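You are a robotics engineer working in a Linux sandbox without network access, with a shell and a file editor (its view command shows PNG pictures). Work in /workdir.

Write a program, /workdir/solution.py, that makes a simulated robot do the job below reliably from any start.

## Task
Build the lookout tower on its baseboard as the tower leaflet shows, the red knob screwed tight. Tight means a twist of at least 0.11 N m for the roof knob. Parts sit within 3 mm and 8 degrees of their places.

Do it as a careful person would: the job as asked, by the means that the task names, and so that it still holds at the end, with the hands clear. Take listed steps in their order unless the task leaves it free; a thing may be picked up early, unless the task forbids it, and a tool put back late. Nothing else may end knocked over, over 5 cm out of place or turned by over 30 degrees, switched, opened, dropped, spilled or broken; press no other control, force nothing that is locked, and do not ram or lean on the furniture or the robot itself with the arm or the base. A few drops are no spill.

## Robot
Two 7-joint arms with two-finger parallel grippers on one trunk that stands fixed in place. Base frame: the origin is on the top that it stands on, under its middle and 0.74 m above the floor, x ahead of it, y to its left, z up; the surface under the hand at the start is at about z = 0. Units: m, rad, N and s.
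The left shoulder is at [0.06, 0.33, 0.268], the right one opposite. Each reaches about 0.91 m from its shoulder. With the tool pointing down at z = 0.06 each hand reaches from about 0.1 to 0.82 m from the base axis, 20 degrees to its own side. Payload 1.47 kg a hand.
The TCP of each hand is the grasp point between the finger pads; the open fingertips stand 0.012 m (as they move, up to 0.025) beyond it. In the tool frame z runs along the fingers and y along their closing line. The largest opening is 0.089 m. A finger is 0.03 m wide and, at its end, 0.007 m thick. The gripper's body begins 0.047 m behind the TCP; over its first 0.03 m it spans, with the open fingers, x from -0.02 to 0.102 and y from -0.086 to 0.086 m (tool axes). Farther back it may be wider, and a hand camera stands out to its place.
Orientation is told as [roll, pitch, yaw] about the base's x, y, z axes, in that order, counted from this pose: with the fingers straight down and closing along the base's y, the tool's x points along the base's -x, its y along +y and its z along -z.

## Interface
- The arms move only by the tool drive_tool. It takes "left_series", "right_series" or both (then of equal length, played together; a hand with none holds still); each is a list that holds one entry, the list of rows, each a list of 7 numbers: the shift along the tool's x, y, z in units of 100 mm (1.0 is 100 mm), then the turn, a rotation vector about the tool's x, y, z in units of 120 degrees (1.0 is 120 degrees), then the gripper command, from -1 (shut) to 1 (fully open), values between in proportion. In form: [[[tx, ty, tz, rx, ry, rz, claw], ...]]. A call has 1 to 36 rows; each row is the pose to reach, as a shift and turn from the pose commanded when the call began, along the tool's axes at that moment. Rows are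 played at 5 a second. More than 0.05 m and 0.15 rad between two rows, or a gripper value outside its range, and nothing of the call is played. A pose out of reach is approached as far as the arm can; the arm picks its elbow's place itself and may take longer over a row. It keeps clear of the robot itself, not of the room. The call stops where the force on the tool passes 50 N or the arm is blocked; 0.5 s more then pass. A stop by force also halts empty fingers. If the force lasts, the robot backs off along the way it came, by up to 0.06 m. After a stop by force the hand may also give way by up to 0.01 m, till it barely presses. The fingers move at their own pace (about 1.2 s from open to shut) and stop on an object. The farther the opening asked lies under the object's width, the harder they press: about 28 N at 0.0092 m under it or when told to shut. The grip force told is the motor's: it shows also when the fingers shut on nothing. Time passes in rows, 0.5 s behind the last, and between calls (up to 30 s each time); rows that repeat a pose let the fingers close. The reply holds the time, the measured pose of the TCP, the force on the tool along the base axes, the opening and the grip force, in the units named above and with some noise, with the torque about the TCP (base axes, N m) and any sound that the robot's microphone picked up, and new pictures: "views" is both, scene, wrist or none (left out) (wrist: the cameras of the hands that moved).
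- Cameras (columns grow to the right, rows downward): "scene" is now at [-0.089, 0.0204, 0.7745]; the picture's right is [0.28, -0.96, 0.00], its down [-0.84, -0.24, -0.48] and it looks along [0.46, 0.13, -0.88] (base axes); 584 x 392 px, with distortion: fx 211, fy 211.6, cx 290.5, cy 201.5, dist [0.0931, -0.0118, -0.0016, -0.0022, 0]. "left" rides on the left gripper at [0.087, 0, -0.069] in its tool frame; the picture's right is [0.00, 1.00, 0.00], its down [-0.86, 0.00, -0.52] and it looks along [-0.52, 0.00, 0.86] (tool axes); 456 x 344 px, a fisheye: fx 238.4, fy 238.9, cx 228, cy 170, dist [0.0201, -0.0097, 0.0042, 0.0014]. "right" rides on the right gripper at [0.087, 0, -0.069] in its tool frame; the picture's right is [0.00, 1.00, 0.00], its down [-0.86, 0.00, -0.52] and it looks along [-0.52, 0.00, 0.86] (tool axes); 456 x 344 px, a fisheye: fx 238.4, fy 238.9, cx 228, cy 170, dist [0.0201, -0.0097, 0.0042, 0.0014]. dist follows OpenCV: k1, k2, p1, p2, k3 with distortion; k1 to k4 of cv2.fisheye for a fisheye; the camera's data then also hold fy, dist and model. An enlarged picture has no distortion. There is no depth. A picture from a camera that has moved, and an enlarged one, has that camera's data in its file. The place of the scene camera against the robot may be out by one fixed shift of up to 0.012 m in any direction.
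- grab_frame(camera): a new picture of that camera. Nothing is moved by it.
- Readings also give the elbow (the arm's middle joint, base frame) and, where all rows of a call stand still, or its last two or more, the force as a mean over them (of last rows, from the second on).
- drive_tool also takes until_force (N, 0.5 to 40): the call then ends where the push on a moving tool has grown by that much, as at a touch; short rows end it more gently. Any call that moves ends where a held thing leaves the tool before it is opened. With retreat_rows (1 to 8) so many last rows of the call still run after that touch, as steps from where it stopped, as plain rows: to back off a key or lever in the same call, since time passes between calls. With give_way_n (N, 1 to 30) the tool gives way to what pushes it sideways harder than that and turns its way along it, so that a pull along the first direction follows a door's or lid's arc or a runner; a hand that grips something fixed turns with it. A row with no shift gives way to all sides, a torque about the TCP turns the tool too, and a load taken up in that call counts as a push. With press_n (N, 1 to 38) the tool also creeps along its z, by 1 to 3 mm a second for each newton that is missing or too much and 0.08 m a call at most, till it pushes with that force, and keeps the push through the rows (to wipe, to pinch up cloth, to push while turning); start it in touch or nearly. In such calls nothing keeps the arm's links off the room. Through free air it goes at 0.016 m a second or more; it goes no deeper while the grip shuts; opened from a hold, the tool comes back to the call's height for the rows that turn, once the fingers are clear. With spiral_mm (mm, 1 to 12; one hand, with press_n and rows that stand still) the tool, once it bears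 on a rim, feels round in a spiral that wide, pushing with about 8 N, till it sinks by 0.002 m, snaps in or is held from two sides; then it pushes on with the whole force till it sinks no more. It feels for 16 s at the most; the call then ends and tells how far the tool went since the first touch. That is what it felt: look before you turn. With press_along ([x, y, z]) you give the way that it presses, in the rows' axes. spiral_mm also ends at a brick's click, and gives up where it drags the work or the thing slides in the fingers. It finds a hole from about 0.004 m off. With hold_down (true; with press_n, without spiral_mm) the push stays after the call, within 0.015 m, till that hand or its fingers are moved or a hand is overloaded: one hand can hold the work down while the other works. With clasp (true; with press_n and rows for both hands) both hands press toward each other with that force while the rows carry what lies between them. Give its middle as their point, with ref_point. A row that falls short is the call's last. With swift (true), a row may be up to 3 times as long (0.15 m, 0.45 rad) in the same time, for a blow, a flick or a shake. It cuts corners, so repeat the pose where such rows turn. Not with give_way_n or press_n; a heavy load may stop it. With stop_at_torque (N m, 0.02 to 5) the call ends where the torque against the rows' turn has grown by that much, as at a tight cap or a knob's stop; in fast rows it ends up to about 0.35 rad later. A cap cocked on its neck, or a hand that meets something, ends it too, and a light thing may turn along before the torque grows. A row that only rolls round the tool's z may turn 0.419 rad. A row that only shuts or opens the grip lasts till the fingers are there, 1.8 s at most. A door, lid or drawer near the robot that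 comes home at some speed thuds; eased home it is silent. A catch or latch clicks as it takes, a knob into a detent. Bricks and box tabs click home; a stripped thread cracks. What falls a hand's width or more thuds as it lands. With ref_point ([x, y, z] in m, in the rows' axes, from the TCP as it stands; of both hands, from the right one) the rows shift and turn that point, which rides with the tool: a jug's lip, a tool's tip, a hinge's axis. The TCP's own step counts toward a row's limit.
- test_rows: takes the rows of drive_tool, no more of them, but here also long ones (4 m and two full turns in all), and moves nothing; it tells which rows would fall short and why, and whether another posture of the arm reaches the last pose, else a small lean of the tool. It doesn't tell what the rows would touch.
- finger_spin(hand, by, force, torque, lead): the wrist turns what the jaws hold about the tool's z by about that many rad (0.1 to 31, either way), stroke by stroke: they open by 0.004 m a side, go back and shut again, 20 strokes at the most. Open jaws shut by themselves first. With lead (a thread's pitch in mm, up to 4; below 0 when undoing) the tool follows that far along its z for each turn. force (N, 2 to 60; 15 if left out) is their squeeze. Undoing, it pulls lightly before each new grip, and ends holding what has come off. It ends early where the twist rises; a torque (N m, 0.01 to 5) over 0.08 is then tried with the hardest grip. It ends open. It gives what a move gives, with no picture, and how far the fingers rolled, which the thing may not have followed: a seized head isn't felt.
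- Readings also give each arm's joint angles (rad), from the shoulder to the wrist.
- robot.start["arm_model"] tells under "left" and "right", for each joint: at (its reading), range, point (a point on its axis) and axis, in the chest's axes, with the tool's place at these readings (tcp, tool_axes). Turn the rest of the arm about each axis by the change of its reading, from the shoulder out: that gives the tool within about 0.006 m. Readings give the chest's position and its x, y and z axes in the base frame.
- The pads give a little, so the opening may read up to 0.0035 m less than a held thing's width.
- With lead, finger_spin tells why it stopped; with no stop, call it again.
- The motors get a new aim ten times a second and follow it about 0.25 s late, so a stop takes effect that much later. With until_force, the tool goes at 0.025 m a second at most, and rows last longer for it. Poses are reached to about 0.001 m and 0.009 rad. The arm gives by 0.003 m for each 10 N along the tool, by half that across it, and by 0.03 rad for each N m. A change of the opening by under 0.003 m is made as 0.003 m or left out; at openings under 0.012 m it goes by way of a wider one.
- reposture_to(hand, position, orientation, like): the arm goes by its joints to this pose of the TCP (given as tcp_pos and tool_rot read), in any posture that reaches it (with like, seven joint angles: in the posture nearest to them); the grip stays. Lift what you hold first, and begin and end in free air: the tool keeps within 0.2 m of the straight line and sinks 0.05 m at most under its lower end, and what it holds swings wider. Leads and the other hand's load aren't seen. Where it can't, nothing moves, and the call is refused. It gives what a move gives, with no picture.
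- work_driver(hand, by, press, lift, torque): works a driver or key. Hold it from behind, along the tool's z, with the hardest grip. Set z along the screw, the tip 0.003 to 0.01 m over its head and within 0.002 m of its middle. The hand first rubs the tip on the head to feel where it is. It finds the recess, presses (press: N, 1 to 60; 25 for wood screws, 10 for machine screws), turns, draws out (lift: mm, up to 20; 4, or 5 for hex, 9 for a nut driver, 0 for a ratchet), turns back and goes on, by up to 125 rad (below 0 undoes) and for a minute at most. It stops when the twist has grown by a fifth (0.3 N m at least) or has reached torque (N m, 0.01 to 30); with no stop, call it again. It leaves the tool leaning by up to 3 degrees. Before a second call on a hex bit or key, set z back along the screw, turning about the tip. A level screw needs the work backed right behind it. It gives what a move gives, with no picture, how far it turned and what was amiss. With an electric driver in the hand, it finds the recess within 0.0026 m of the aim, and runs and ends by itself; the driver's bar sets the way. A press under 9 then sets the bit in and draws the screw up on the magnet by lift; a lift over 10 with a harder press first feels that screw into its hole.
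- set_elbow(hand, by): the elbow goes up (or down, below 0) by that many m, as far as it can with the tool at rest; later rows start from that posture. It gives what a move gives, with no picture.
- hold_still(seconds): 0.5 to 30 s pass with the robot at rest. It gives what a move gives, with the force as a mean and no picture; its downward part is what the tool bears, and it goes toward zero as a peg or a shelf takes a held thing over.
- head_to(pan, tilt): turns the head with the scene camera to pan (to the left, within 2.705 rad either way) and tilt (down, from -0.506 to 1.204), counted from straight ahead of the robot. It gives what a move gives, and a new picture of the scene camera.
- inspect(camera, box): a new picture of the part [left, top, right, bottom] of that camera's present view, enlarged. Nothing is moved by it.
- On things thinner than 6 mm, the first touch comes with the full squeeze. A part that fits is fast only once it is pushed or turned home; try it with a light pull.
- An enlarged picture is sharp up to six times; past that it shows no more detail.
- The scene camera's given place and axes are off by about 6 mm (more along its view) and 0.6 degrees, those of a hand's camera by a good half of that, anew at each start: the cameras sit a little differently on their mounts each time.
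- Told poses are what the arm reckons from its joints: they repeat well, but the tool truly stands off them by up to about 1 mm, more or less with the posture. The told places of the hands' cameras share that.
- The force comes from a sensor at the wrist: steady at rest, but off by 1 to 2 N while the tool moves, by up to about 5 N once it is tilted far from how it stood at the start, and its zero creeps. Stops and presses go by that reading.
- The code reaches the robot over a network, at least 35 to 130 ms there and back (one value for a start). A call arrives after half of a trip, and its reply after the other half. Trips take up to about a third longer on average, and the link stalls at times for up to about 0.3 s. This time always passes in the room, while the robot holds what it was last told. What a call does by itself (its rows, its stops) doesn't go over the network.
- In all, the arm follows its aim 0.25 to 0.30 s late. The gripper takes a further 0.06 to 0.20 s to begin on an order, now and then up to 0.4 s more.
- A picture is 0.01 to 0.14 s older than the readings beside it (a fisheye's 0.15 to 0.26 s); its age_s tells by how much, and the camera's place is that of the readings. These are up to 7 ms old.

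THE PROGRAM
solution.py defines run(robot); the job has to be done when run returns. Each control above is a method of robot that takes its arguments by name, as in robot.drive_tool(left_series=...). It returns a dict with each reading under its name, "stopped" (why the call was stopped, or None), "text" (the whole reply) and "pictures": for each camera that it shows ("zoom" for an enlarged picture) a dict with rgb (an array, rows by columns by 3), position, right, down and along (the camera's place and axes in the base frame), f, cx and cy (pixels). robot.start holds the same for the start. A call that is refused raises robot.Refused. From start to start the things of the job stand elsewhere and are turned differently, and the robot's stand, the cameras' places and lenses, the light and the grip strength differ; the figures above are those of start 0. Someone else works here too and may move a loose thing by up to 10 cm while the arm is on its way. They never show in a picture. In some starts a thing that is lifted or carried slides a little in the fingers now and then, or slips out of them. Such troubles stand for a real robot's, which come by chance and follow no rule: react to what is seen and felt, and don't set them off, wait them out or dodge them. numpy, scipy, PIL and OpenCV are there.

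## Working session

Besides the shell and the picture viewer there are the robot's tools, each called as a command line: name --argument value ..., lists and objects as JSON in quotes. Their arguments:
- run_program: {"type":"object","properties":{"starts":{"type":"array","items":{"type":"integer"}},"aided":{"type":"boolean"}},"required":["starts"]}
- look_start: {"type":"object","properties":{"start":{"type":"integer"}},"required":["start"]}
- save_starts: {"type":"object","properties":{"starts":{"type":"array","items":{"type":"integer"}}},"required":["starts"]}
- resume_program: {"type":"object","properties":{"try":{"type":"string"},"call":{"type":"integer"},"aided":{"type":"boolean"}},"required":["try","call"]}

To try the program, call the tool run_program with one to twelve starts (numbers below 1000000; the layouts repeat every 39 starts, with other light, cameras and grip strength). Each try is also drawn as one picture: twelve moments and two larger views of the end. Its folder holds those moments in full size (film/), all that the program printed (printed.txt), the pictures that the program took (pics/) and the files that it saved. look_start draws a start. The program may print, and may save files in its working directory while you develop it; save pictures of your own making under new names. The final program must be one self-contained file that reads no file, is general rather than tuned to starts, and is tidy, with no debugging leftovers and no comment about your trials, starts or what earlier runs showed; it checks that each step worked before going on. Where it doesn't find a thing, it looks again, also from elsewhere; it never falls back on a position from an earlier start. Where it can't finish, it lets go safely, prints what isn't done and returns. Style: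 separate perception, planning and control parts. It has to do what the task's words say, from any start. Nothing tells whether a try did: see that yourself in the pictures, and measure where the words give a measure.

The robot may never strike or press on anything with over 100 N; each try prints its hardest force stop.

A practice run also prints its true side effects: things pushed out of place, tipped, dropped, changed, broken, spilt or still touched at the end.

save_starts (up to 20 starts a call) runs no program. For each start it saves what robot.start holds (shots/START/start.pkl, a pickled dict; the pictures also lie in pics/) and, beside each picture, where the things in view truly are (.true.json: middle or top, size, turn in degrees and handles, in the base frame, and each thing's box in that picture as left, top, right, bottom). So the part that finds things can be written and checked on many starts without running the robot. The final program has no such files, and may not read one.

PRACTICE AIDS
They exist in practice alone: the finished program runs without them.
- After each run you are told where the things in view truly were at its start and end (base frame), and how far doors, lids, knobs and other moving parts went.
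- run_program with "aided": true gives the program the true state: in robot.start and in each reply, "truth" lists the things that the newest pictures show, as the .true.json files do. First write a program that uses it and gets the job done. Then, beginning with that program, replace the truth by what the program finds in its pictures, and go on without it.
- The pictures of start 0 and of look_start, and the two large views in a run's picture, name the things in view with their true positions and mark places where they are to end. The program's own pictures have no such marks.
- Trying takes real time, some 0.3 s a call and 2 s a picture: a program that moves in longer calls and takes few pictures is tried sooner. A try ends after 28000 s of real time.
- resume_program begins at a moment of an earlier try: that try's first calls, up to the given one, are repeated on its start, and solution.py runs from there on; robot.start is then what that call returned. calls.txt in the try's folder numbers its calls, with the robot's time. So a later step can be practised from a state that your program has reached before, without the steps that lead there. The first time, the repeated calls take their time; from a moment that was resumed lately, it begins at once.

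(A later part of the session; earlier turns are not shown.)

```bash
cd /workdir; cat dev/p70_job.py
```

```text
# ======================================================================================
# The job
# ======================================================================================

class Scout:
    """Takes the hands' cameras round to keep the picture of the table true."""

    ZONES = {'right': 0.92, 'left': 0.28}
    MIDDLE = 0.6

    def __init__(self, world, hands):
        self.world, self.hands, self.stock = world, hands, Stocktaker(world)
        self.hunted_from = collections.defaultdict(list)

    def _zone(self, back):
        return np.array([0.3, self.world.wall - back, 0.02])

    def views_of(self, point, radius, distance, slants, count, earlier=(), aim=None):
        """Pictures of a place by the nearer free hand, and by the other one if that does not get enough."""
        views = []
        for hand in sorted(self.hands.values(), key=lambda hand: np.linalg.norm(hand.tool[:2, 3] - point[:2])):
            if len(views) < count and not hand.load:
                eyes = [*earlier, *(view.eye for view in views)]
                views += hand.look_around(point, radius, distance, slants, count - len(views), eyes, aim)
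        return views

    def _calibrate(self, hand):
        """Finds the baseboard with one hand's camera and learns from it how that camera sits."""
        middle, eyes = self._zone(self.MIDDLE), []
        for _ in range(4):
            wide = hand.look_around(middle, 0.24, 0.4, (0.3,), 1, eyes)
            eyes += [view.eye for view in wide]
            if not wide:
                continue
            learn_table_tint(wide[0])
            sureness, place = search(BASEBOARD, wide, self.stock.spots(middle, 0.22))
            if sureness > FAIR:
                close = hand.look_around(apply(place, BASEBOARD.shape.middle), 0.13, 0.3, (0.2, 0.45, 0.7), 4, eyes[-1:])
                sureness, place = self.stock.calibrate(hand.device, place, wide + close)
                note('calibrated', hand.side, round(sureness, 2), place[:3, 3], np.degrees(yaw_of(place)))
                if sureness > SURE:
                    return yawed([*place[:2, 3], 0], yaw_of(place)), wide
        raise Trouble('the baseboard is not to be seen')

    def survey(self):
        """Finds the baseboard, the furniture and the parts."""
        views = []
        for side, back in self.ZONES.items():
            place, wide = self._calibrate(self.hands[side])
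            views += wide + self.hands[side].look_around(self._zone(back), 0.27, 0.42, (0.3, 0.5), 4)
        self.world.tower = Tower(Thing(BASEBOARD, place))
        self.world.parts.append(self.world.tower.baseboard)
        self.stock.find_furniture(views)
        self.stock.take_stock(views, self.stock.spots())
        self.hunt()

    def hunt(self, near=(0, 0)):
        """Looks all over the table, from ever new sides, while parts are missing."""
        zones = sorted((self.MIDDLE, *self.ZONES.values()), key=lambda back: abs(self._zone(back)[1] - near[1]))
        for slants, back in itertools.product(((0.2, 0.45), (0.35, 0.7)), zones):
            if self.world.missing:
                note('hunt', [part.name for part in self.world.missing])
                views = self.views_of(self._zone(back), 0.3, 0.42, slants, 4, self.hunted_from[back][-8:])
                self.hunted_from[back] += [view.eye for view in views]
                self.stock.take_stock(views, self.stock.spots(self._zone(back), 0.36))

    def review(self, point):
        """Looks afresh at the loose parts near a point."""
        point = np.array([*point[:2], 0.02])
        views = self.views_of(point, 0.19, 0.33, (0.25, 0.55), 3)
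        self.stock.take_stock(views, self.stock.spots(point, 0.17))
        note('review', point, [part.name for part in self.world.missing])

    def examine(self, thing):
        """Measures a part from close by, and tells whether it is there."""
        views = self.views_of(thing.middle, thing.part.shape.radius + 0.025, 0.27, (0.3, 0.6), 3, aim=thing)
        thing.examined = True
        return self.stock.refine(thing, views)

    def find_tower(self):
        """Finds the tower again after it has been shifted."""
        tower, eyes = self.world.tower, []
        for _ in range(2):
            views = self.views_of(tower.place[:3, 3], 0.24, 0.42, (0.25, 0.5), 4, eyes)
            eyes += [view.eye for view in views]
            if self.stock.follow_tower(views) or self.stock.find_tower(views):
                return
        raise Trouble('the tower is not to be seen')

    def _tower_views(self):
        tower = self.world.tower
        top = max(thing.middle[2] for thing in tower.things)
        return self.views_of(apply(tower.place, [0, 0, top / 2 + 0.01]), 0.11 + top / 5, 0.33, (0.6, 0.9), 3)

    def check_tower(self):
        """Looks at the tower from all round; parts that are not on their seats count as loose again."""
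        tower = self.world.tower
        views = self._tower_views()
        if not self.stock.follow_tower(views):
            self.find_tower()
            views = self._tower_views()
        for step in reversed(list(tower.built)):
            if (self.stock.offset_from_seat(step, views) or 0.0) > TOLERANCE:
                self.world.forget(tower.built.pop(step))
            elif step.part in (PLATFORM, ROOM, ROOF, KNOB):
                break
        for part in self.world.missing:
            self.stock.find(part, views, tower.perches(), SURE)
        tower.in_doubt = False

    def clear_doubts(self):
        """Looks again wherever the picture of the table may be wrong."""
        places, point = self.world.places_in_doubt, None
        if self.world.tower.in_doubt:
            self.check_tower()
        while places:
            point = places[0]
            self.review(point)
            places[:] = [place for place in places if np.linalg.norm(place[:2] - point[:2]) > 0.06]
        if point is not None:
            self.hunt(point)


class Fitter:
    """Takes parts up, puts them down and fits them on the tower."""

    HOVER = 5 * MM
    HOME = 2.2 * MM
    KNOB_LEAD = 1.5
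    KNOB_TORQUE = 0.16

    def __init__(self, world):
        self.world, self.stock = world, Stocktaker(world)

    def _arrive(self, hand, hold, skip=()):
        """Goes to the top of a hold and looks whether anything has been moved down there. Gives that view."""
        hand.enter(hold)
        view = hand.look(hold.place[:3, 3], 0.25)
        if not self.stock.all_in_place(view, hold.place[:3, 3], list(skip), hand.load_covers):
            raise Trouble('something has been moved')
        return view

    def take(self, hand, thing, hold):
        """Grasps a loose part, looking on the way down whether it is still there, and lifts it."""
        def follow(view):
            if not self.stock.follow(thing, view):
                raise Trouble(f'the {thing.part.name} is not where it was')
            return thing.place @ side_up @ hold.grasp.tool

        side_up = inverse(thing.place) @ hold.place
        hand.withdraw()
        hand.set_opening(hold.opening)
        goal = follow(self._arrive(hand, hold, [thing]))
        hand.glide([shifted(goal, shift) for shift in hold.way[4:][::-1]])
        goal = follow(hand.look(thing.middle, thing.part.shape.radius + 0.02))
        if hand.feel([shifted(goal, shift) for shift in hold.way[4::-2]], 4 * MM, 3 * MM):
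            if apart(hand.tool, goal)[0] > 3 * MM:
                raise Trouble(f'the fingers met something over the {thing.part.name}')
            hand.through([shifted(hand.aim, EZ * 0.8 * MM)])
        if self.world.tower.bears(KNOB_STEP, thing):
            self._unscrew(hand, thing)
        hand.set_opening(0.0)
        note('width', hand.width, hold.grasp.width)
        if not hand.grips(hold.grasp):
            raise Trouble(f'the fingers missed the {thing.part.name}')
        in_tool = inverse(hand.tool) @ thing.place @ side_up
        in_tool[1, 3] -= apply(in_tool, hold.grasp.centre)[1]
        self.world.lift(thing)
        hand.load = Load(thing, hold.grasp.as_held(in_tool))
        hand.withdraw()
        self.sight_load(hand)

    def _unscrew(self, hand, thing):
        """Frees a knob that has not gone home, so that it can be put on anew."""
        in_tool = inverse(hand.tool) @ thing.place
        if not any(hand.unscrew(self.KNOB_LEAD) for _ in range(4)):
            raise Trouble('the knob does not come off')
        thing.place = hand.tool @ in_tool

    def sight_load(self, hand, radius=0.0):
        """Sees how the part lies in the fingers, and gives the view for further use."""
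        shape = hand.load.thing.part.shape
        middle = apply(hand.tool @ hand.load.in_tool, shape.middle * [1, 1, 0.5])
        view = hand.look(middle, max(shape.radius + 0.015, radius))
        self.stock.follow_load(hand.load, hand.tool, view)
        return view

    def put_down(self, hand, hold):
        """Stands the part in the hand on the table."""
        self._arrive(hand, hold)
        hand.glide([shifted(hold.place @ hand.load.grasp.tool, shift) for shift in hold.way[3:][::-1]])
        self.sight_load(hand)
        goal = hold.place @ hand.load.grasp.tool
        hand.glide([shifted(goal, hold.way[2])])
        hand.feel([shifted(goal, -EZ * 6 * MM)], near=8 * MM)
        note('put down', (hand.tool[:3, 3] - goal[:3, 3]) / MM)
        if hand.tool[2, 3] > goal[2, 3] + 4.5 * MM:
            raise Trouble(f'the {hand.load.thing.part.name} does not get down to the table')
        self.world.set_down(hold.place)
        hand.let_go(hold.opening)
        hand.withdraw()

    def set_aside(self, hand, spot):
        """Lowers the part in the hand over a free spot just as it hangs, until it touches, and lets go."""
        middle = apply(hand.tool @ hand.load.in_tool, hand.load.thing.part.shape.middle)
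        hand.through([shifted(hand.aim, (spot - middle) * [1, 1, 0])], until_force=7)
        above, hand.visit = hand.aim, None
        hand.feel([shifted(above, -EZ * above[2, 3])], 4 * MM)
        self.world.lose_held(hand.tool[:3, 3])
        hand.let_go(hand.width + 0.02)
        hand.through([above], until_force=15)

    def _line_up(self, hand, step, side_up):
        """Brings the part just over its pegs or post by sight; gives the tool's pose with the part on its seat."""
        def seated():
            return self.world.tower.seat(step) @ side_up @ hand.load.grasp.tool

        for rise in (0.012, 0.0):
            hand.glide([shifted(seated(), EZ * (step.slide + self.HOVER + rise))])
            if not self.stock.follow_tower([self.sight_load(hand, 0.075)], hand.load_covers):
                raise Trouble('the tower is not where it was')
        hand.glide([shifted(seated(), EZ * (step.slide + self.HOVER))])
        return seated()

    def _push_on(self, hand, step, seated):
        """Lowers the part until it bears; where it catches, presses, then feels round. Tells how far it is from home."""
        def lower():
            home = pose([*hand.aim[:2, 3], seated[2, 3] + step.thread - 8 * MM], hand.aim[:3, :3])
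            hand.feel([home], 3 * MM if step.slide > 0.03 else 2 * MM, 10 * MM)
            note('short', step.label, round((hand.tool[2, 3] - seated[2, 3] - step.thread) / MM, 1), (hand.tool[:2, 3] - seated[:2, 3]) / MM)
            return hand.tool[2, 3] - seated[2, 3] - step.thread

        short, stuck = lower(), 0
        while short > self.HOME and stuck < 2:
            hand.press_down(10, spiral_mm=3.5 * stuck)
            before, short = short, lower()
            stuck = stuck + 1 if short > before - 2 * MM else 0
        return short

    def fit_on(self, hand, step, hold):
        """Puts the part in the hand on its seat and lets go. Tells whether it was felt to get all the way."""
        tower = self.world.tower
        side_up = inverse(tower.seat(step)) @ hold.place
        self._arrive(hand, hold)
        way = [shift for shift in hold.way[::-1] if shift[2] > step.slide + self.HOVER + 0.012]
        hand.glide([shifted(hold.place @ hand.load.grasp.tool, shift) for shift in way])
        for _ in range(3):
            short = self._push_on(hand, step, self._line_up(hand, step, side_up))
            if short < max(step.slide - step.thread - 5 * MM, self.HOME):
                break
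            hand.glide([shifted(hand.aim, EZ * 0.012)], 12)
        else:
            raise Trouble(f'the {step.label} does not go on')
        load = hand.load
        self.world.set_down(tower.seat(step) @ side_up)
        tower.built[step] = load.thing
        if step.thread:
            hand.load = None
            self._screw_down(hand, step, load.grasp)
        hand.let_go(hold.opening)
        hand.withdraw()
        return -4 * MM < short < self.HOME

    def _screw_down(self, hand, step, grasp):
        """Turns the knob until it bears on the roof with the torque asked for."""
        for _ in range(5):
            tight = hand.spin(18.0, self.KNOB_LEAD, self.KNOB_TORQUE)
            note('spin', tight, hand.tool[:3, 3] / MM)
            if tight:
                return
            seat = self.world.tower.seat(step)
            upright = turn_onto(hand.aim[:3, 2], -EZ) @ hand.aim[:3, :3]
            hand.glide([pose([*hand.aim[:2, 3], seat[2, 3] + grasp.tool[2, 3] + 1 * MM], upright)])
        self.world.tower.built.pop(step)
        raise Trouble('the knob does not get tight')

    def seems_seated(self, hand, step):
        """Whether one view from above shows the part just fitted on its seat."""
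        views = [hand.look(self.world.tower.built[step].middle, 0.11)]
        offset = self.stock.offset_from_seat(step, views) if self.stock.follow_tower(views) else None
        return offset is not None and offset < TOLERANCE

    def back_off(self, hand):
        """After trouble: takes the hand up again, with the part if it still has it."""
        if hand.load and not hand.grips(hand.load.grasp):
            self.world.lose_held(hand.tool[:3, 3])
            hand.load = None
        if hand.visit and not hand.load:
            hand.let_go(hand.visit.opening)
        try:
            hand.withdraw()
        finally:
            hand.visit = None


class Job:
    """Builds the tower step by step, and starts afresh from what it sees after any trouble."""

    MOVES_PER_STEP = 16

    def __init__(self, robot):
        rig = Rig(robot)
        scene = View(robot.start['pictures']['scene'], Camera())
        learn_table_tint(scene)
        self.world = World(robot.start, guess_wall(scene))
        self.hands = {side: Hand(rig, self.world, side) for side in SIDES}
        for hand in self.hands.values():
            hand.other = self.hands[hand.pilot.other_side]
            hand.pilot.other_joints = hand.other.joints
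        self.scout, self.fitter = Scout(self.world, self.hands), Fitter(self.world)
        self.planner = Planner(self.world, {side: hand.pilot for side, hand in self.hands.items()})

    def _plan(self, step):
        """The next transfer; parts that lie or lean are measured from close by first."""
        if not any(thing.part is step.part for thing in self.world.loose):
            self.scout.hunt()
        for thing in self.world.loose:
            if tilt_of(thing.place) > 0.03 and not thing.examined and not self.scout.examine(thing):
                self.world.forget(thing)
                raise Trouble(f'the {thing.part.name} is not where it was')
        for hand in self.hands.values():
            hand.pilot.other_joints = hand.other.pilot.parking
        transfer = self.planner.plan(step)
        for hand in self.hands.values():
            hand.pilot.other_joints = hand.other.joints
        if transfer is None:
            candidates = [thing for thing in self.world.loose if thing.part is step.part]
            self.world.places_in_doubt += [thing.middle for thing in candidates]
            raise Trouble(f'no way to take the {step.part.name}' if candidates else f'no {step.part.name} is to be seen')
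        note('transfer', step.label, describe(transfer))
        return transfer

    def advance(self, step):
        """Makes one transfer toward this step."""
        tower = self.world.tower
        for thing in self.world.loose:
            if not step.thread and tower.bears(step, thing):
                tower.built[step] = thing
                return
        transfer = self._plan(step)
        hand, thing, hold = self.hands[transfer.side], transfer.thing, transfer.pick
        try:
            self.fitter.take(hand, thing, hold)
            hold = transfer.put
            if thing.part.mismatch(hand.load.in_tool, inverse(hold.grasp.tool)) > 6 * MM:
                other_hold = self.planner.hold_for(hand.side, hand.load, hold.place, transfer.final)
                if other_hold is None:
                    raise Trouble(f'the {thing.part.name} has shifted in the fingers')
                hold = other_hold
            if transfer.final:
                tower.in_doubt = True
                seated = self.fitter.fit_on(hand, step, hold) and self.fitter.seems_seated(hand, step)
                tower.in_doubt = not (seated and tower.steps_left)
            else:
                self.fitter.put_down(hand, hold)
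        except Trouble:
            hand.pilot.mishaps.append(hold.tool)
            self.world.places_in_doubt.append(hold.place[:3, 3])
            raise

    def unload(self, hand):
        """Gets rid of a part that is still in the hand: stood up in order if there is a way, else as it hangs."""
        self.fitter.sight_load(hand)
        hand.load.rests_tried += 1
        hold = hand.load.rests_tried <= 2 and self.planner.rest_for(hand.side, hand.load, hand.joints)
        if hold:
            hand.pilot.mishaps.append(hold.tool)
            self.fitter.put_down(hand, hold)
            hand.pilot.mishaps.pop()
        else:
            self.fitter.set_aside(hand, (self.planner.free_spots(hand.load.thing, 1) or [hand.tool[:3, 3]])[0])

    def recover(self):
        """Brings the hands up and empty, and looks again at whatever is in doubt."""
        for hand in self.hands.values():
            self.fitter.back_off(hand)
        for hand in self.hands.values():
            self.scout.clear_doubts()
            if hand.load:
                self.unload(hand)
        self.scout.clear_doubts()

    def build(self):
        self.scout.survey()
        tower, moves = self.world.tower, collections.Counter()
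        while tower.steps_left or tower.in_doubt:
            step = (tower.steps_left or STEPS[-1:])[0]
            moves[step] += 1
            if moves[step] > self.MOVES_PER_STEP:
                raise Trouble(f'the {step.label} could not be fitted')
            try:
                self.recover()
                if tower.steps_left:
                    self.advance(tower.steps_left[0])
            except Trouble as trouble:
                print(f'{step.label}: {trouble}')
                note('TROUBLE', step.label, trouble)

    def finish(self):
        """Lets go of everything, takes the hands away and says what is not done."""
        for hand in [*self.hands.values()] * 3:
            try:
                self.fitter.back_off(hand)
                if hand.load:
                    self.unload(hand)
                hand.park()
            except Trouble as trouble:
                print(f'While clearing the {hand.side} hand: {trouble}')
        left = self.world.tower.steps_left if self.world.tower else STEPS
        print('Not done: ' + ', '.join(step.label for step in left) if left else 'The tower is built.')


def run(robot):
    job = Job(robot)
    try:
        job.build()
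    except Trouble as trouble:
        print(f'Giving up: {trouble}')
    job.finish()
```

```bash
cd /workdir; cat dev/p40_pilot.py dev/p60_hand.py
```

```text
# ======================================================================================
# Planning
# ======================================================================================

def carried(tools, points):
    """Points of the tool's frame for each of the tool poses."""
    return np.einsum('nij,kj->nki', tools[:, :3, :3], points) + tools[:, None, :3, 3]


def ball_gaps(centres, radii, other_centres, other_radii):
    distances = np.linalg.norm(centres[..., :, None, :] - other_centres[..., None, :, :], axis=-1)
    return (distances - radii[:, None] - other_radii).min((-1, -2))


class Load:
    """A thing in a hand, and the grasp by which it is held."""

    def __init__(self, thing, grasp):
        self.thing, self.grasp = thing, grasp
        self.rests_tried = 0

    @property
    def in_tool(self):
        return inverse(self.grasp.tool)

    @property
    def points(self):
        return apply(self.in_tool, self.thing.part.shape.skin)


class Pilot:
    """Finds free postures and ways for one arm while the other one stands still."""

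    SWIVELS = (0.0, 0.45, -0.45, 0.9, -0.9)
    HAND_CENTRES = np.array([[0, -45, -45], [0, 45, -45], [0, -25, -5], [0, 25, -5], [0, 0, -110], [85, 0, -80]]) * MM
    HAND_RADII = np.array([50, 50, 35, 35, 58, 28]) * MM
    SHOULDER_BULGE = 0.143

    def __init__(self, world, side):
        self.world, self.side, self.arm = world, side, world.arms[side]
        self.other_side = SIDES[side == 'left']
        self.other_joints = None
        self.mishaps = []

    def in_world(self, world):
        """The same pilot among other things."""
        pilot = copy.copy(self)
        pilot.world = world
        return pilot

    def _other_balls(self):
        other = self.world.arms[self.other_side]
        centres, radii = other.balls(self.other_joints)
        hand = carried(other.forward(self.other_joints)[0], self.HAND_CENTRES)
        return np.vstack([centres[0], hand[0]]), np.concatenate([radii, self.HAND_RADII])

    def link_gaps(self, joints):
        """How far the links stay off the room, the things and the other arm, and the hand off the links."""
        world = self.world
        centres, radii = self.arm.balls(joints)
        hand = carried(self.arm.forward(joints)[0], self.HAND_CENTRES)
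        outer = np.s_[:, 4:]
        gaps = [world.room_gaps(centres, radii).min(1), world.floor_gaps(centres, radii).min(1),
                world.thing_gaps(centres, radii).min(1), world.column_gaps(centres, radii, [self.other_side]).min(1),
                (np.linalg.norm(hand - world.arms[self.other_side].shoulder, axis=2) - self.HAND_RADII).min(1) - self.SHOULDER_BULGE,
                world.column_gaps(centres[outer], radii[4:], [self.side]).min(1) + 0.012,
                ball_gaps(hand, self.HAND_RADII, centres[:, :2], radii[:2]) + AIR]
        if self.other_joints is not None:
            gaps.append(ball_gaps(np.concatenate([centres, hand], 1), np.concatenate([radii, self.HAND_RADII]),
                                  *self._other_balls()) - 0.02)
        return np.stack(gaps, 1)

    def hand_gaps(self, tools, width, load=None, skip=()):
        """How far the gripper and its load stay off everything, and above whatever may stand on the table."""
        centres, radii = gripper_balls(round(width / MM))
        if load:
            centres, radii = np.vstack([centres, load.points]), np.concatenate([radii, np.zeros(len(load.points))])
        centres = carried(tools, centres)
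        headroom = (centres[..., 2] - radii).min(1) - self.world.TALLEST
        return np.column_stack([self.world.gaps(centres, radii, [load.thing, *skip] if load else skip), headroom])

    def gaps(self, joints, width, load=None):
        return np.hstack([self.link_gaps(joints), self.hand_gaps(self.arm.forward(joints)[0], width, load)])

    def postures(self, tools):
        """For each tool pose the handiest free posture and what it costs (inf where there is none)."""
        tools = np.asarray(tools).reshape(-1, 4, 4)
        best, costs = np.zeros((len(tools), 7)), np.full(len(tools), np.inf)
        for swivel in self.SWIVELS:
            open_cases = np.flatnonzero(costs > abs(swivel) + 0.3)
            if not len(open_cases):
                break
            joints, reached = self.arm.solve(tools[open_cases], swivel)
            if not reached.any():
                continue
            joints, cases = joints[reached], open_cases[reached]
            gaps = self.link_gaps(joints).min(1)
            cost = np.where(gaps < 0.008, np.inf, abs(swivel) + 25 * np.maximum(0.04 - gaps, 0) + self.arm.strain(joints))
            better = cost < costs[cases]
            best[cases[better]], costs[cases[better]] = joints[better], cost[better]
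        return best, costs

    def wariness(self, tools):
        """A cost for tool poses like those at which something has gone wrong before."""
        distances = np.array([[apart(tool, mishap) for mishap in self.mishaps] for tool in tools]).reshape(len(tools), -1, 2)
        near, alike = np.moveaxis(np.exp(-(distances / [0.04, 0.5]) ** 2), 2, 0)
        return (near * (0.5 + alike)).sum(1)

    def free_between(self, a, b, width, load, least=AIR):
        """Whether the joints can go straight from a to b with the least gaps; the way may be as tight as its ends are."""
        shares = np.linspace(0, 1, int(np.abs(b - a)[:6].sum() / 0.04 + abs(b[6] - a[6]) / 0.15) + 3)
        gaps = self.gaps(a + shares[:, None] * (b - a), width, load)
        return bool(np.all(gaps >= np.minimum(least, np.minimum(gaps[0], gaps[-1]) - 2 * MM)))

    def _stopovers(self, start, goal):
        tools = self.arm.forward([start, (start + goal) / 2, goal])[0]
        inward = np.array([0.3, 0.45 * self.arm.shoulder[1], 0.42])
        vias = []
        for joints, tool in zip((start, (start + goal) / 2, goal), tools):
            upright = turn_onto(tool[:3, 2], -EZ) @ tool[:3, :3]
            targets = [shifted(tool, EZ * lift) for lift in (0.05, 0.11, 0.2)]
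            targets += [pose(tool[:3, 3] + (inward - tool[:3, 3]) * share, upright) for share in (0.4, 1.0)]
            targets += [pose([*tool[:2, 3], height], upright) for height in (0.3, 0.42)]
            solved, reached = self.arm.solve(targets, seeds=joints)
            vias += list(solved[reached])
        for joints, swing in itertools.product((start, goal), (-0.9, -0.4, 0.4, 0.9)):
            swung = joints + swing * np.eye(7)[0]
            solved, reached = self.arm.solve([shifted(self.arm.forward(swung)[0][0], EZ * lift) for lift in (0.06, 0.15)], seeds=swung)
            vias += list(solved[reached])
        return vias

    def route(self, start, goal, width, load=None):
        """Postures to pass from start to goal, or None. Failing a roomy way, one about as tight as its ends will do."""
        if self.free_between(start, goal, width, load):
            return [goal]
        nodes = np.array([start, goal, *self._stopovers(start, goal)])
        gaps = self.gaps(nodes, width, load)
        ends = np.minimum(gaps[:2].min(0), AIR)
        for least in (AIR, np.minimum(ends, np.maximum(ends - 8 * MM, 6 * MM))):
            way = self._shortest([start, goal, *nodes[2:][np.all(gaps[2:] >= least, 1)]], width, load, least)
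            if way:
                return way
        return None

    def _shortest(self, nodes, width, load, least):
        """The shortest free way from the first of the postures to the second by any of the others, or None."""
        goal, queue, done = nodes[1], [(0.0, 0.0, [0])], set()
        while queue:
            _, length, way = heapq.heappop(queue)
            if way[-1] in done or (len(way) > 1 and not self.free_between(nodes[way[-2]], nodes[way[-1]], width, load, least)):
                continue
            if way[-1] == 1:
                return [nodes[k] for k in way[1:]]
            done.add(way[-1])
            for k in set(range(len(nodes))) - done:
                further = length + 0.3 + self.arm.travel(nodes[way[-1]], nodes[k])
                heapq.heappush(queue, (further + self.arm.travel(nodes[k], goal), further, way + [k]))
        return None

    def hops(self, a, b):
        """Cuts the straight way of the joints into pieces along which the tool keeps near a straight line."""
        path = self.arm.forward(a + np.linspace(0, 1, 15)[:, None] * (b - a))[0][:, :3, 3]
        chord = path[0] + np.linspace(0, 1, 15)[:, None] * (path[-1] - path[0])
        if np.linalg.norm(path - chord, axis=1).max() < 0.12 and path[:, 2].min() > min(path[0, 2], path[-1, 2]) - 0.03:
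            return [b]
        return self.hops(a, (a + b) / 2) + self.hops((a + b) / 2, b)

    def parking(self):
        """A posture high on the arm's own side."""
        outer = min(self.world.wall - 0.17, 0.5) if self.side == 'left' else -0.5
        tools = np.array([pose((x, outer * share, z), turn(EZ * yaw) @ TOOL_DOWN) for share in (1, 0.85)
                          for x, z in ((0.26, 0.46), (0.3, 0.42)) for yaw in (np.pi, 2.4, -2.4)])
        joints, costs = self.postures(tools)
        costs[self.hand_gaps(tools, MAX_OPENING).min(1) < AIR] = np.inf
        return joints[np.argmin(costs + 0.05 * np.arange(len(costs)))]

    def viewpoints(self, target, distance, slants, width, aim=None):
        """Free postures from which the camera sees the target, or the thing aimed at: joints, sights and costs."""
        tools, sights, costs = [], [], []
        for slant, yaw, stretch in itertools.product(slants, np.radians(np.arange(0, 360, 20)), (1.0, 1.25, 1.55)):
            pitch = max(slant - 0.45, 0.0)
            axes = turn(EZ * yaw) @ turn(-EY * pitch) @ TOOL_DOWN
            for sideways in (0.0, -0.3, 0.3):
                sights.append(axes @ unit([-np.tan(slant - pitch), np.tan(sideways), 1]))
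                tools.append(pose(target - sights[-1] * distance * stretch - axes @ CAMERA_IN_TOOL, axes))
                costs.append(3 * (stretch - 1) + 0.5 * abs(sideways))
        tools, sights, costs = np.array(tools), np.array(sights), np.array(costs)
        cases = np.flatnonzero(self.hand_gaps(tools, width).min(1) > AIR + 0.008)
        joints, strain = self.postures(tools[cases])
        cases, joints, strain = (values[np.isfinite(strain)] for values in (cases, joints, strain))
        eyes = carried(tools[cases], CAMERA_IN_TOOL[None])[:, 0]
        blocked = [self.world.blocked_share(eye, target, aim) for eye in eyes]
        return joints, sights[cases], costs[cases] + strain + 4 * np.array(blocked)


# ======================================================================================
# Control
# ======================================================================================

class Trouble(Exception):
    """Something did not go as planned."""


class Refusal(Trouble):
    """The robot would not make a move."""


class Rig:
    """The robot and its latest readings."""

    def __init__(self, robot):
        self.robot, self.readings = robot, dict(robot.start)

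    def call(self, control, **arguments):
        try:
            reply = getattr(self.robot, control)(**arguments)
        except self.robot.Refused as refusal:
            raise Refusal(f'{control} was refused: {refusal}') from None
        self.readings.update(reply)
        return reply


class Hand:
    """One arm with its gripper and its camera."""

    GIVE = 0.4 * MM

    def __init__(self, rig, world, side):
        self.rig, self.world, self.side = rig, world, side
        self.pilot, self.device = Pilot(world, side), Camera()
        self.lens = View(rig.readings['pictures'][side], self.device)
        self.lens_in_tool = inverse(self.tool) @ self.lens.told
        self.aim, self.opening = self.tool, MAX_OPENING
        self.other = self.load = self.visit = None
        self.at_rest = True

    def _reading(self, name):
        return np.array(self.rig.readings[f'{self.side}_{name}'], float)

    @property
    def tool(self):
        return pose(self._reading('tcp_pos'), Rotation.from_euler('xyz', self._reading('tool_rot')).as_matrix() @ TOOL_DOWN)

    @property
    def joints(self):
        return self._reading('joint angles')

    @property
    def width(self):
        return float(self._reading('width'))

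    @property
    def load_covers(self):
        return [(self.load.thing.part.shape, self.tool @ self.load.in_tool, 1.5 * MM)] if self.load else []

    def grips(self, grasp):
        return -4.5 * MM < self.width - grasp.width < 3 * MM

    def _move(self, control, aim, **arguments):
        """Makes a call that moves the arm and keeps track of the commanded pose; tells why it stopped, if it did."""
        stopped = self.rig.call(control, **arguments)['stopped']
        self.at_rest = False
        self.other.pilot.other_joints = self.joints
        miss = (np.inf, np.inf) if stopped or aim is None else apart(aim, self.tool)
        self.aim = aim if np.all(np.less(miss, (1.5 * MM, 0.02))) else self.tool
        if aim is not None and not stopped and np.any(np.greater(miss, (9 * MM, 0.08))):
            stopped = 'the tool fell short'
        if self.load and not self.grips(self.load.grasp):
            raise Trouble(f'the {self.load.thing.part.name} slipped out of the fingers')
        return stopped

    def _rows(self, poses):
        claw = float(np.clip(2 * self.opening / MAX_OPENING - 1, -1, 1))
        steps = [inverse(self.aim) @ target for target in poses]
        rows = [[*map(float, step[:3, 3] * 10), *map(float, turn_vector(step) / np.radians(120)), claw] for step in steps]
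        return {f'{self.side}_series': [rows]}

    def through(self, stations, step=0.02, **options):
        """Takes the tool along straight lines from station to station; tells why it stopped, if it did."""
        poses = []
        for start, end in zip([self.aim, *stations], stations):
            distance, angle = apart(start, end)
            count = int(max(distance / step, angle / 0.1)) + 1
            poses += [blend(start, end, k / count) for k in range(1, count + 1)]
        for batch in itertools.batched(poses, 30):
            stopped = self._move('drive_tool', batch[-1], **self._rows(batch), **options)
            if stopped:
                return stopped
        return None

    def feel(self, stations, step=2 * MM, near=0.0, push=4.5):
        """Goes gently through stations and tells whether it met something: twice in one place, or once near the end."""
        met = None
        for _ in range(8):
            if not self.through(stations, step, until_force=push):
                return False
            if apart(stations[-1], self.tool)[0] < near or (met is not None and apart(met, self.tool)[0] < 1.5 * MM):
                break
            met = self.tool
            passed = np.argmin([np.dot(apart(station, met), (1, 0.1)) for station in stations])
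            stations = stations[passed + 1:] or stations[-1:]
        return True

    def glide(self, stations, push=7):
        """Goes through stations where nothing should be in the way."""
        if self.feel(stations, 0.02, push=push):
            raise Trouble('the hand met something')

    def press_down(self, force, spiral_mm=0):
        """Pushes straight down from where the hand is, with spiral_mm feeling round for a way on; then eases off."""
        options = {'press_n': force, 'press_along': (self.aim[:3, :3].T @ -EZ).tolist()}
        self._move('drive_tool', None, **self._rows([self.aim] * 8), **options, **({'spiral_mm': spiral_mm} if spiral_mm else {}))
        push = self._reading('wrist_force')[2]
        if push > 3:
            self.through([shifted(self.aim, EZ * push * self.GIVE)])

    def spin(self, angle, lead, torque):
        """Turns what lies between the fingers, and tells whether the torque was reached. The fingers end open."""
        stopped = self._move('finger_spin', None, hand=self.side, by=angle, lead=lead, torque=torque)
        self.opening = self.width
        return 'torque' in (stopped or '')

    def unscrew(self, lead):
        """Undoes what lies between the fingers, and tells whether it has come off and is held."""
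        stopped = self._move('finger_spin', None, hand=self.side, by=-25.0, lead=-lead, torque=0.3)
        self.opening = self.width
        return 'off' in (stopped or '')

    def set_opening(self, opening):
        self.opening = float(np.clip(opening, 0, MAX_OPENING))
        self.through([self.aim])

    def let_go(self, opening):
        self.load = None
        self.set_opening(opening)

    def enter(self, hold):
        """Goes to the top of a hold's way down."""
        self.other.park()
        self.travel(hold.high)
        way = [shifted(hold.tool, shift) for shift in hold.way[::2]]
        if 'fall short' in self.rig.call('test_rows', **self._rows(way[::-1] + way))['text']:
            raise Trouble('the arm cannot get down there and up again')
        self.visit = hold

    def withdraw(self):
        """Leaves the hold that it visits by that hold's way up."""
        if self.visit:
            way, rise = self.visit.way, self.aim[2, 3] - self.visit.tool[2, 3]
            here = [np.interp(rise, way[:, 2], column) for column in way.T]
            self.glide([shifted(self.aim, shift - here) for shift in way if shift[2] > rise + 2 * MM], 15)
            self.visit = None

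    def travel(self, goal):
        """Goes to a posture through free air."""
        self.withdraw()
        if np.abs(goal - self.joints).max() < 0.02:
            return
        way = self.pilot.route(self.joints, goal, self.width, self.load)
        if way is None:
            raise Trouble('no free way for the arm')
        for a, b in zip([self.joints, *way], way):
            for joints in self.pilot.hops(a, b):
                self._hop(joints)

    def _hop(self, joints):
        """Goes to a nearby posture. Where the robot refuses that, the tool goes part of the way in plain rows first."""
        arm = self.pilot.arm
        tool = arm.forward(joints)[0][0]
        for share in (0.3, 0.5, 1.0):
            try:
                stopped = self._move('reposture_to', tool, hand=self.side, position=tool[:3, 3].tolist(),
                                     orientation=roll_pitch_yaw(tool[:3, :3] @ TOOL_DOWN), like=joints.tolist())
            except Refusal:
                self.glide(list(arm.forward(self.joints + np.linspace(0, share, 9)[1:, None] * (joints - self.joints))[0]), 12)
                continue
            if stopped or np.linalg.norm(np.diff(arm.balls([self.joints, joints])[0], axis=0), axis=2).max() > 0.08:
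                raise Trouble(f'the arm did not get to its posture: {stopped}')
            return

    def park(self):
        self.travel(self.pilot.parking)

    def look(self, point, radius):
        """An enlarged picture of what lies within radius of the point."""
        if not self.at_rest:
            self.rig.call('hold_still', seconds=0.5)
            self.at_rest = True
        self.lens.told = self.tool @ self.lens_in_tool
        size = np.array(self.lens.rgb.shape[1::-1])
        half = np.clip(self.lens.focal[0] * np.arctan2(radius, np.linalg.norm(point - self.lens.eye)), 38, size[1] / 2)
        centre = np.clip(self.lens.project(point), half, size - half)
        box = [int(round(edge)) for edge in (*(centre - half), *(centre + half))]
        picture = self.rig.call('inspect', camera=self.side, box=box)['pictures']['zoom']
        covers = [(gripper_shape(round(self.width / MM)), self.tool, 1.0 * MM)]
        covers += [(links_shape(hand.pilot.arm, hand.joints), np.eye(4), 0.0) for hand in (self, self.other)]
        return View(picture, self.device, covers)

    def look_around(self, point, radius, distance, slants, count, earlier=(), aim=None):
        """Pictures of one place from up to count sides, unlike each other and the earlier eye points."""
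        self.withdraw()
        self.other.park()
        joints, sights, costs = self.pilot.viewpoints(point, distance, slants, self.width, aim)
        seen = [unit(point - eye) for eye in earlier]
        views = []
        while len(views) < count and np.isfinite(costs).any():
            novelty = np.arccos(np.clip(sights @ np.transpose(seen), -1, 1)).min(1) if seen else 0.0
            best = np.argmin(costs + 0.35 * self.pilot.arm.travel(self.joints, joints) - 4 * np.minimum(novelty, 0.9))
            costs[best] = np.inf
            if self.pilot.route(self.joints, joints[best], self.width, self.load):
                self.travel(joints[best])
                views.append(self.look(point, radius))
                seen.append(sights[best])
        return views
```

```bash
cd /workdir; cat dev/p45_grasp.py; cat dev/digest.sh dev/show.sh
```

```text
class Hold:
    """How one hand meets a part at one place. `way` holds the shifts that lead up from there to the posture `high`."""

    def __init__(self, grasp, place, opening, way, high, cost):
        self.grasp, self.place, self.opening = grasp, place, opening
        self.way, self.high, self.cost = way, high, cost
        self.approach = None

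    @property
    def tool(self):
        return self.place @ self.grasp.tool


class Site:
    """A part at one place, and the holds that one arm has on it there. `slack` is taken off the safety margins."""

    RISES = np.concatenate([np.arange(0, 40, 8), np.arange(40, 150, 15), np.arange(160, 321, 20)]) * MM

    def __init__(self, pilot, thing, place, skip=(), seat=False, slack=0.0):
        self.pilot, self.world, self.thing = pilot, pilot.world, thing
        self.skip, self.seat, self.slack = [thing, *skip], seat, slack
        self.standing = Thing(thing.part, place)
        if thing.part.round and 0.1 < tilt_of(place) < 3.0:
            across = unit(np.cross(EZ, place[:3, 2]))
            place = pose(place[:3, 3], np.column_stack([across, np.cross(place[:3, 2], across), place[:3, 2]]))
        self.places = place @ thing.part.turns
        self.known = {}

    def ways(self):
        """The shifts by which the hand may leave: straight up, or up and toward the side with the most room.

        Seats are left straight up, but for the ladder's, which is left outward past the platform's edge.
        """
        def way(sidestep, span):
            return np.outer(self.RISES, EZ) + np.outer(np.clip((self.RISES - 16 * MM) / span, 0, 1), sidestep)

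        if self.seat:
            return [way(-0.025 * self.standing.place[:3, 1] * (self.thing.part is LADDER), 16 * MM)]
        sides = np.array([heading(angle) for angle in np.arange(16) * np.pi / 8])
        probes = self.standing.middle + 0.06 * sides[:, None] + np.outer([0.05, 0.13, 0.21], EZ)
        room = self.world.gaps(probes, 0.15, self.skip)[:, 1:].min(1)
        return [way(np.zeros(3), 1.0), way(0.08 * sides[room.argmax()], 84 * MM)]

    def _room(self, tools, width, with_part):
        """The gripper's gap over the floor and its gap from all else; the floor is known best."""
        centres, radii = gripper_balls(round(width / MM))
        centres = carried(tools, centres)
        gaps = self.world.gaps(centres, radii, self.skip)
        around = gaps[:, 1:].min(1) + self.slack
        if with_part:
            around = np.minimum(around, self.standing.gaps(centres, radii).min(1) + 1.0 * MM)
        return gaps[:, 0], around

    def _opening(self, risen, grasp):
        """The opening with which the fingers pass the part and its neighbours best, and the room then left."""
        options = []
        for extra in (0.028, 0.018, 0.011, 0.007):
            opening = min(grasp.width + extra, MAX_OPENING)
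            floor, around = self._room(risen[:15], opening, True)
            options.append((min(around.min(), 9 * MM) if floor.min() > 0.8 * MM else -1.0, opening))
            if options[-1][0] >= 9 * MM:
                break
        return max(options)

    def _top(self, risen, joints, grasp):
        """How far up along risen the hand has to go before it can travel, its posture there, and the cost if that is low."""
        load = Load(self.thing, grasp)
        postures, reached = self.pilot.arm.solve(risen, seeds=joints)
        links = np.where(reached, self.pilot.link_gaps(postures).min(1), -1)
        gaps = self.pilot.hand_gaps(risen, grasp.width, load, self.skip)
        room, headroom = gaps[:, :-1].min(1), gaps[:, -1]
        passable = np.cumprod((links > 0.006) & (room > min(room[0], 0) - 1.5 * MM)) > 0
        free = np.flatnonzero(passable & (room > 0.6 * AIR) & (self.RISES > 0.045))
        if not len(free):
            return None, None, np.inf
        lack = np.maximum(AIR + 0.005 - np.minimum(headroom, room)[free], 0)
        top = free[np.argmin(lack)]
        return top, postures[top], 6 * lack.min()

    def hold(self, grasp):
        """The best hold with this grasp, or None."""
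        if grasp not in self.known:
            self.known[grasp] = self._best_hold(grasp)
        return self.known[grasp]

    def _best_hold(self, grasp):
        tools = self.places @ grasp.tool
        cases = np.flatnonzero(tools[:, 2, 2] < 0.1)
        centres, radii = gripper_balls(round(grasp.width / MM))
        cases = cases[(tools[cases, 2, :3] @ centres.T + tools[cases, 2, 3:] - radii).min(1) > 0.8 * MM]
        if not len(cases):
            return None
        floor, around = self._room(tools[cases], grasp.width, False)
        usable = (floor > 0.8 * MM) & (around > 2 * MM)
        if not usable.any():
            return None
        cases, floor = cases[usable], floor[usable]
        joints, costs = self.pilot.postures(tools[cases])
        costs = costs + 0.5 * (1 + tools[cases, 2, 2]) + 150 * np.maximum(2.5 * MM - floor, 0) + self.pilot.wariness(tools[cases])
        best = None
        for k, (detour, way) in itertools.product(np.argsort(costs), enumerate(self.ways)):
            tool, cost = tools[cases[k]], costs[k] + 0.5 * detour
            if cost >= (best.cost if best else np.inf):
                continue
            risen = np.array([shifted(tool, shift) for shift in way])
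            room, opening = self._opening(risen, grasp)
            if room < 2.2 * MM:
                continue
            top, high, lowness = self._top(risen, joints[k], grasp)
            hidden = self.world.blocked_share(apply(tool, CAMERA_IN_TOOL), self.standing.middle, self.standing, self.skip)
            cost += lowness + 0.02 * (9 - room / MM) ** 2 + 2 * hidden * (self.thing.part is LEG)
            if cost < (best.cost if best else np.inf):
                best = Hold(grasp, self.places[cases[k]], opening, way[:top + 1], high, cost)
        return best


class Transfer:
    """One hand takes a part up and puts it down, on its seat or for a new grasp."""

    def __init__(self, side, thing, pick, put, final):
        self.side, self.thing, self.pick, self.put, self.final = side, thing, pick, put, final
        self.cost = pick.cost + put.cost + pick.grasp.cost


class Planner:
    """Chooses the next transfer that brings a part nearer to its seat."""

    GOOD_ENOUGH = 3.0
    TOO_WARY = 1.8

    def __init__(self, world, pilots):
        self.world, self.pilots = world, pilots
        self.rescued = collections.Counter()

    def _sites(self, thing, place, **options):
        return {side: Site(pilot, thing, place, **options) for side, pilot in self.pilots.items()}

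    def _transfer(self, thing, sources, targets, limit=np.inf):
        """The cheapest transfer between two places that costs less than limit, or None."""
        best = None
        for side in SIDES:
            final = targets[side].seat
            crossing = 2.5 * max(0.0, abs(thing.middle[1] - self.world.arms[side].shoulder[1]) - 0.3)
            for grasp in thing.part.grasps:
                if grasp.cost + crossing >= limit:
                    break
                pick = (grasp.fits or not final) and sources[side].hold(grasp)
                put = pick and grasp.cost + crossing + pick.cost < limit and targets[side].hold(grasp)
                if put:
                    transfer = Transfer(side, thing, pick, put, final)
                    transfer.cost += crossing
                    if transfer.cost < limit and self._passable(transfer):
                        best, limit = transfer, transfer.cost
        return best

    def _passable(self, transfer):
        pilot, pick = self.pilots[transfer.side], transfer.pick
        if pick.approach is None:
            pick.approach = bool(pilot.route(pilot.parking, pick.high, pick.opening))
        return (pick.approach
                and pilot.route(pick.high, transfer.put.high, pick.grasp.width, Load(transfer.thing, pick.grasp)))

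    def free_spots(self, thing, count):
        """Level places with much room around them, apart from each other."""
        world = self.world
        spots = table_points(np.arange(0.14, 0.43, 0.02), np.arange(world.table_edge + 0.15, world.wall - 0.15, 0.02)).reshape(-1, 3)
        spots[:, 2] = world.level_at(spots)
        disc = table_points(*[np.arange(-40, 41, 8) * MM] * 2).reshape(-1, 3)
        disc = disc[np.linalg.norm(disc, axis=1) < 41 * MM]
        spots = spots[np.all(world.level_at(spots[:, None] + disc) == spots[:, 2:], 1) & (spots[:, 2] < BOARD_TOP * MM)]
        spots = spots[world.floor_gaps(spots[:, None] + disc + EZ * 6 * MM, 0.0).min(1) > 4 * MM]
        room = [np.linalg.norm(spots[:, None, :2] - apply(other.place, other.part.shape.skin)[:, :2], axis=2).min(1)
                for other in world.parts + world.leaflets if other is not thing]
        room += [np.linalg.norm(spots[:, :2] - centre[:2], axis=1) - radius
                 for centre, radius in [(np.zeros(3), 0.06)] + [(arm.shoulder, 0.12) for arm in world.arms.values()]]
        room = np.min(room, 0)
        chosen = []
        for k in np.argsort(0.12 * np.linalg.norm(spots - thing.middle, axis=1) - np.minimum(room, 0.12)):
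            if room[k] > 0.035 and all(np.linalg.norm(spots[k] - spot) > 0.075 for spot in chosen):
                chosen.append(spots[k])
        return chosen[:count]

    def _rests(self, thing, tilt):
        part = thing.part
        period = 2 * np.pi if tilt else 2 * np.pi / (part.symmetry or 1e9)
        rests = [part.resting(spot, yaw, tilt) for spot in self.free_spots(thing, 7) for yaw in np.arange(0, period, np.pi / 6)]
        return [rest for rest in rests if self.world.floor_gaps(apply(rest, part.shape.skin) + EZ * 5 * MM, 0.0).min() > 4 * MM]

    def _put_down(self, thing, sources, tilt, goals=None):
        """The cheapest transfer to a rest at that tilt, from which the goals are reached if there are any."""
        best, limit = None, np.inf
        if not any(site.hold(grasp) for site in sources.values() for grasp in thing.part.grasps):
            return None
        for tried, rest in enumerate(self._rests(thing, tilt)):
            if limit < self.GOOD_ENOUGH + 0.06 * tried:
                break
            sites = self._sites(thing, rest)
            transfer = self._transfer(thing, sources, sites, limit)
            onward = transfer and goals and self._transfer(thing, sites, goals, limit - transfer.cost)
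            if transfer and (onward or not goals):
                transfer.cost += onward.cost if onward else 0.0
                if transfer.cost < limit:
                    best, limit = transfer, transfer.cost
        return best

    def hold_for(self, side, load, place, final):
        """The hold with which a part that is in the hand already goes to that place, or None."""
        return Site(self.pilots[side], load.thing, place, seat=final).hold(load.grasp)

    def rest_for(self, side, load, joints):
        """A hold with which a part that is in the hand can be put down somewhere, or None."""
        for tilt in load.thing.part.stages:
            holds = filter(None, (self.hold_for(side, load, rest, False) for rest in self._rests(load.thing, tilt)))
            for hold in sorted(holds, key=lambda hold: hold.cost):
                if self.pilots[side].route(joints, hold.high, load.grasp.width, load):
                    return hold
        return None

    def plan(self, step):
        """The next transfer for the step's part, or for a loose part that has to be moved first; or None.

        A grasp that has gone wrong more than once is only tried again if all other options have fared as badly.
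        """
        doubtful = []
        for transfer in filter(None, itertools.chain(self._rescues(step), self._options(step, 0.0), self._options(step, 4 * MM))):
            wariness = self.pilots[transfer.side].wariness([transfer.pick.tool])[0]
            if wariness < self.TOO_WARY:
                return transfer
            doubtful.append((wariness + 0.1 * transfer.cost, transfer))
        return min(doubtful, key=lambda entry: entry[0], default=(0, None))[1]

    def _rescues(self, step):
        """Parts for later steps are moved out while the tower does not yet shut them in."""
        for thing in self.world.loose:
            if thing.part is not step.part and self.rescued[thing.part] < 3 and self._will_be_shut_in(thing):
                sources = self._sites(thing, thing.place)
                for transfer in filter(None, (self._put_down(thing, sources, tilt) for tilt in thing.part.stages)):
                    self.rescued[thing.part] += 1
                    yield transfer

    def _will_be_shut_in(self, thing):
        """Whether no hand will have an easy hold on the part once the tower is built up to its step."""
        tower = self.world.tower
        if np.linalg.norm(thing.middle[:2] - tower.place[:2, 3]) > 0.25:
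            return False
        earlier = itertools.takewhile(lambda step: step.part is not thing.part, tower.steps_left)
        later = copy.copy(self.world)
        later.parts = tower.things + [Thing(step.part, tower.seat(step)) for step in earlier]
        sites = [Site(pilot.in_world(later), thing, thing.place) for pilot in self.pilots.values()]
        holds = (site.hold(grasp) for grasp in thing.part.grasps for site in sites)
        return not any(hold and hold.cost < self.GOOD_ENOUGH for hold in holds)

    def _options(self, step, slack):
        """Straight to the seat; stood up for a new grasp; another part cleared away; laid down for a new grasp."""
        loose, seat = self.world.loose, self.world.tower.seat(step)
        sources = {thing: self._sites(thing, thing.place, slack=slack) for thing in loose}
        seats = {thing: self._sites(thing, seat, seat=True) for thing in loose if thing.part is step.part}
        direct = (self._transfer(thing, sources[thing], seats[thing]) for thing in seats)
        yield min(filter(None, direct), key=lambda transfer: transfer.cost, default=None)
        for thing in seats:
            yield self._put_down(thing, sources[thing], 0, seats[thing])
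        for thing, other in itertools.product(seats, loose):
            if other is not thing and self._in_the_way(other, thing, seat):
                yield from (self._put_down(other, sources[other], tilt) for tilt in other.part.stages)
        for thing, tilt in itertools.product(seats, step.part.stages[1:]):
            for upright in self._rests(thing, 0)[:1] * (tilt > 60):
                yield self._put_down(thing, sources[thing], tilt, self._sites(thing, upright))
            yield self._put_down(thing, sources[thing], tilt)
        for thing in seats:
            yield self._put_down(thing, sources[thing], 0)

    def _in_the_way(self, other, thing, seat):
        """Whether the thing or its seat has no hold, but would have one without the other part."""
        for place, grasps in ((thing.place, thing.part.grasps), (seat, [grasp for grasp in thing.part.grasps if grasp.fits])):
            if np.linalg.norm(other.middle - place[:3, 3]) < 0.2:
                now, without = (any(site.hold(grasp) for site in self._sites(thing, place, skip=skip).values() for grasp in grasps)
                                for skip in ((), [other]))
                if without and not now:
                    return True
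        return False
#!/bin/bash
# digest.sh run-prefix : notable events of each start
for d in /workdir/runs/$1*; do echo "== $(basename $d)"
grep -v '^    \.' $d/log.txt | grep -E 'TROUBLE|REST|short|spin True|hunt|Error|REFUSED|^#[0-9]+ find' | awk '/ short /{ s=$(NF-1)+0; if (s<2.2 && s>-3) next } /^#[0-9]+ find/{ if ($1=="#56" || substr($1,2)+0<62) next } {print}' | sed -e 's/transfer //' -e 's/np.float64//g' -e 's/array//' | cut -c1-${2:-150}; done
#!/bin/bash
# show.sh run from to : log lines between two call numbers
awk -v a=$2 -v b=$3 '{ if (match($0,/^ *[.#][0-9]+/)) { s=substr($0,RSTART,RLENGTH); gsub(/[^0-9]/,"",s); n=s+0 } if (n>=a && n<=b) print }' /workdir/runs/$1/log.txt | grep -v '   err' | sed -e 's/, /,/g' -e "s/'until_force'/uf/" | cut -c1-${4:-230}
```

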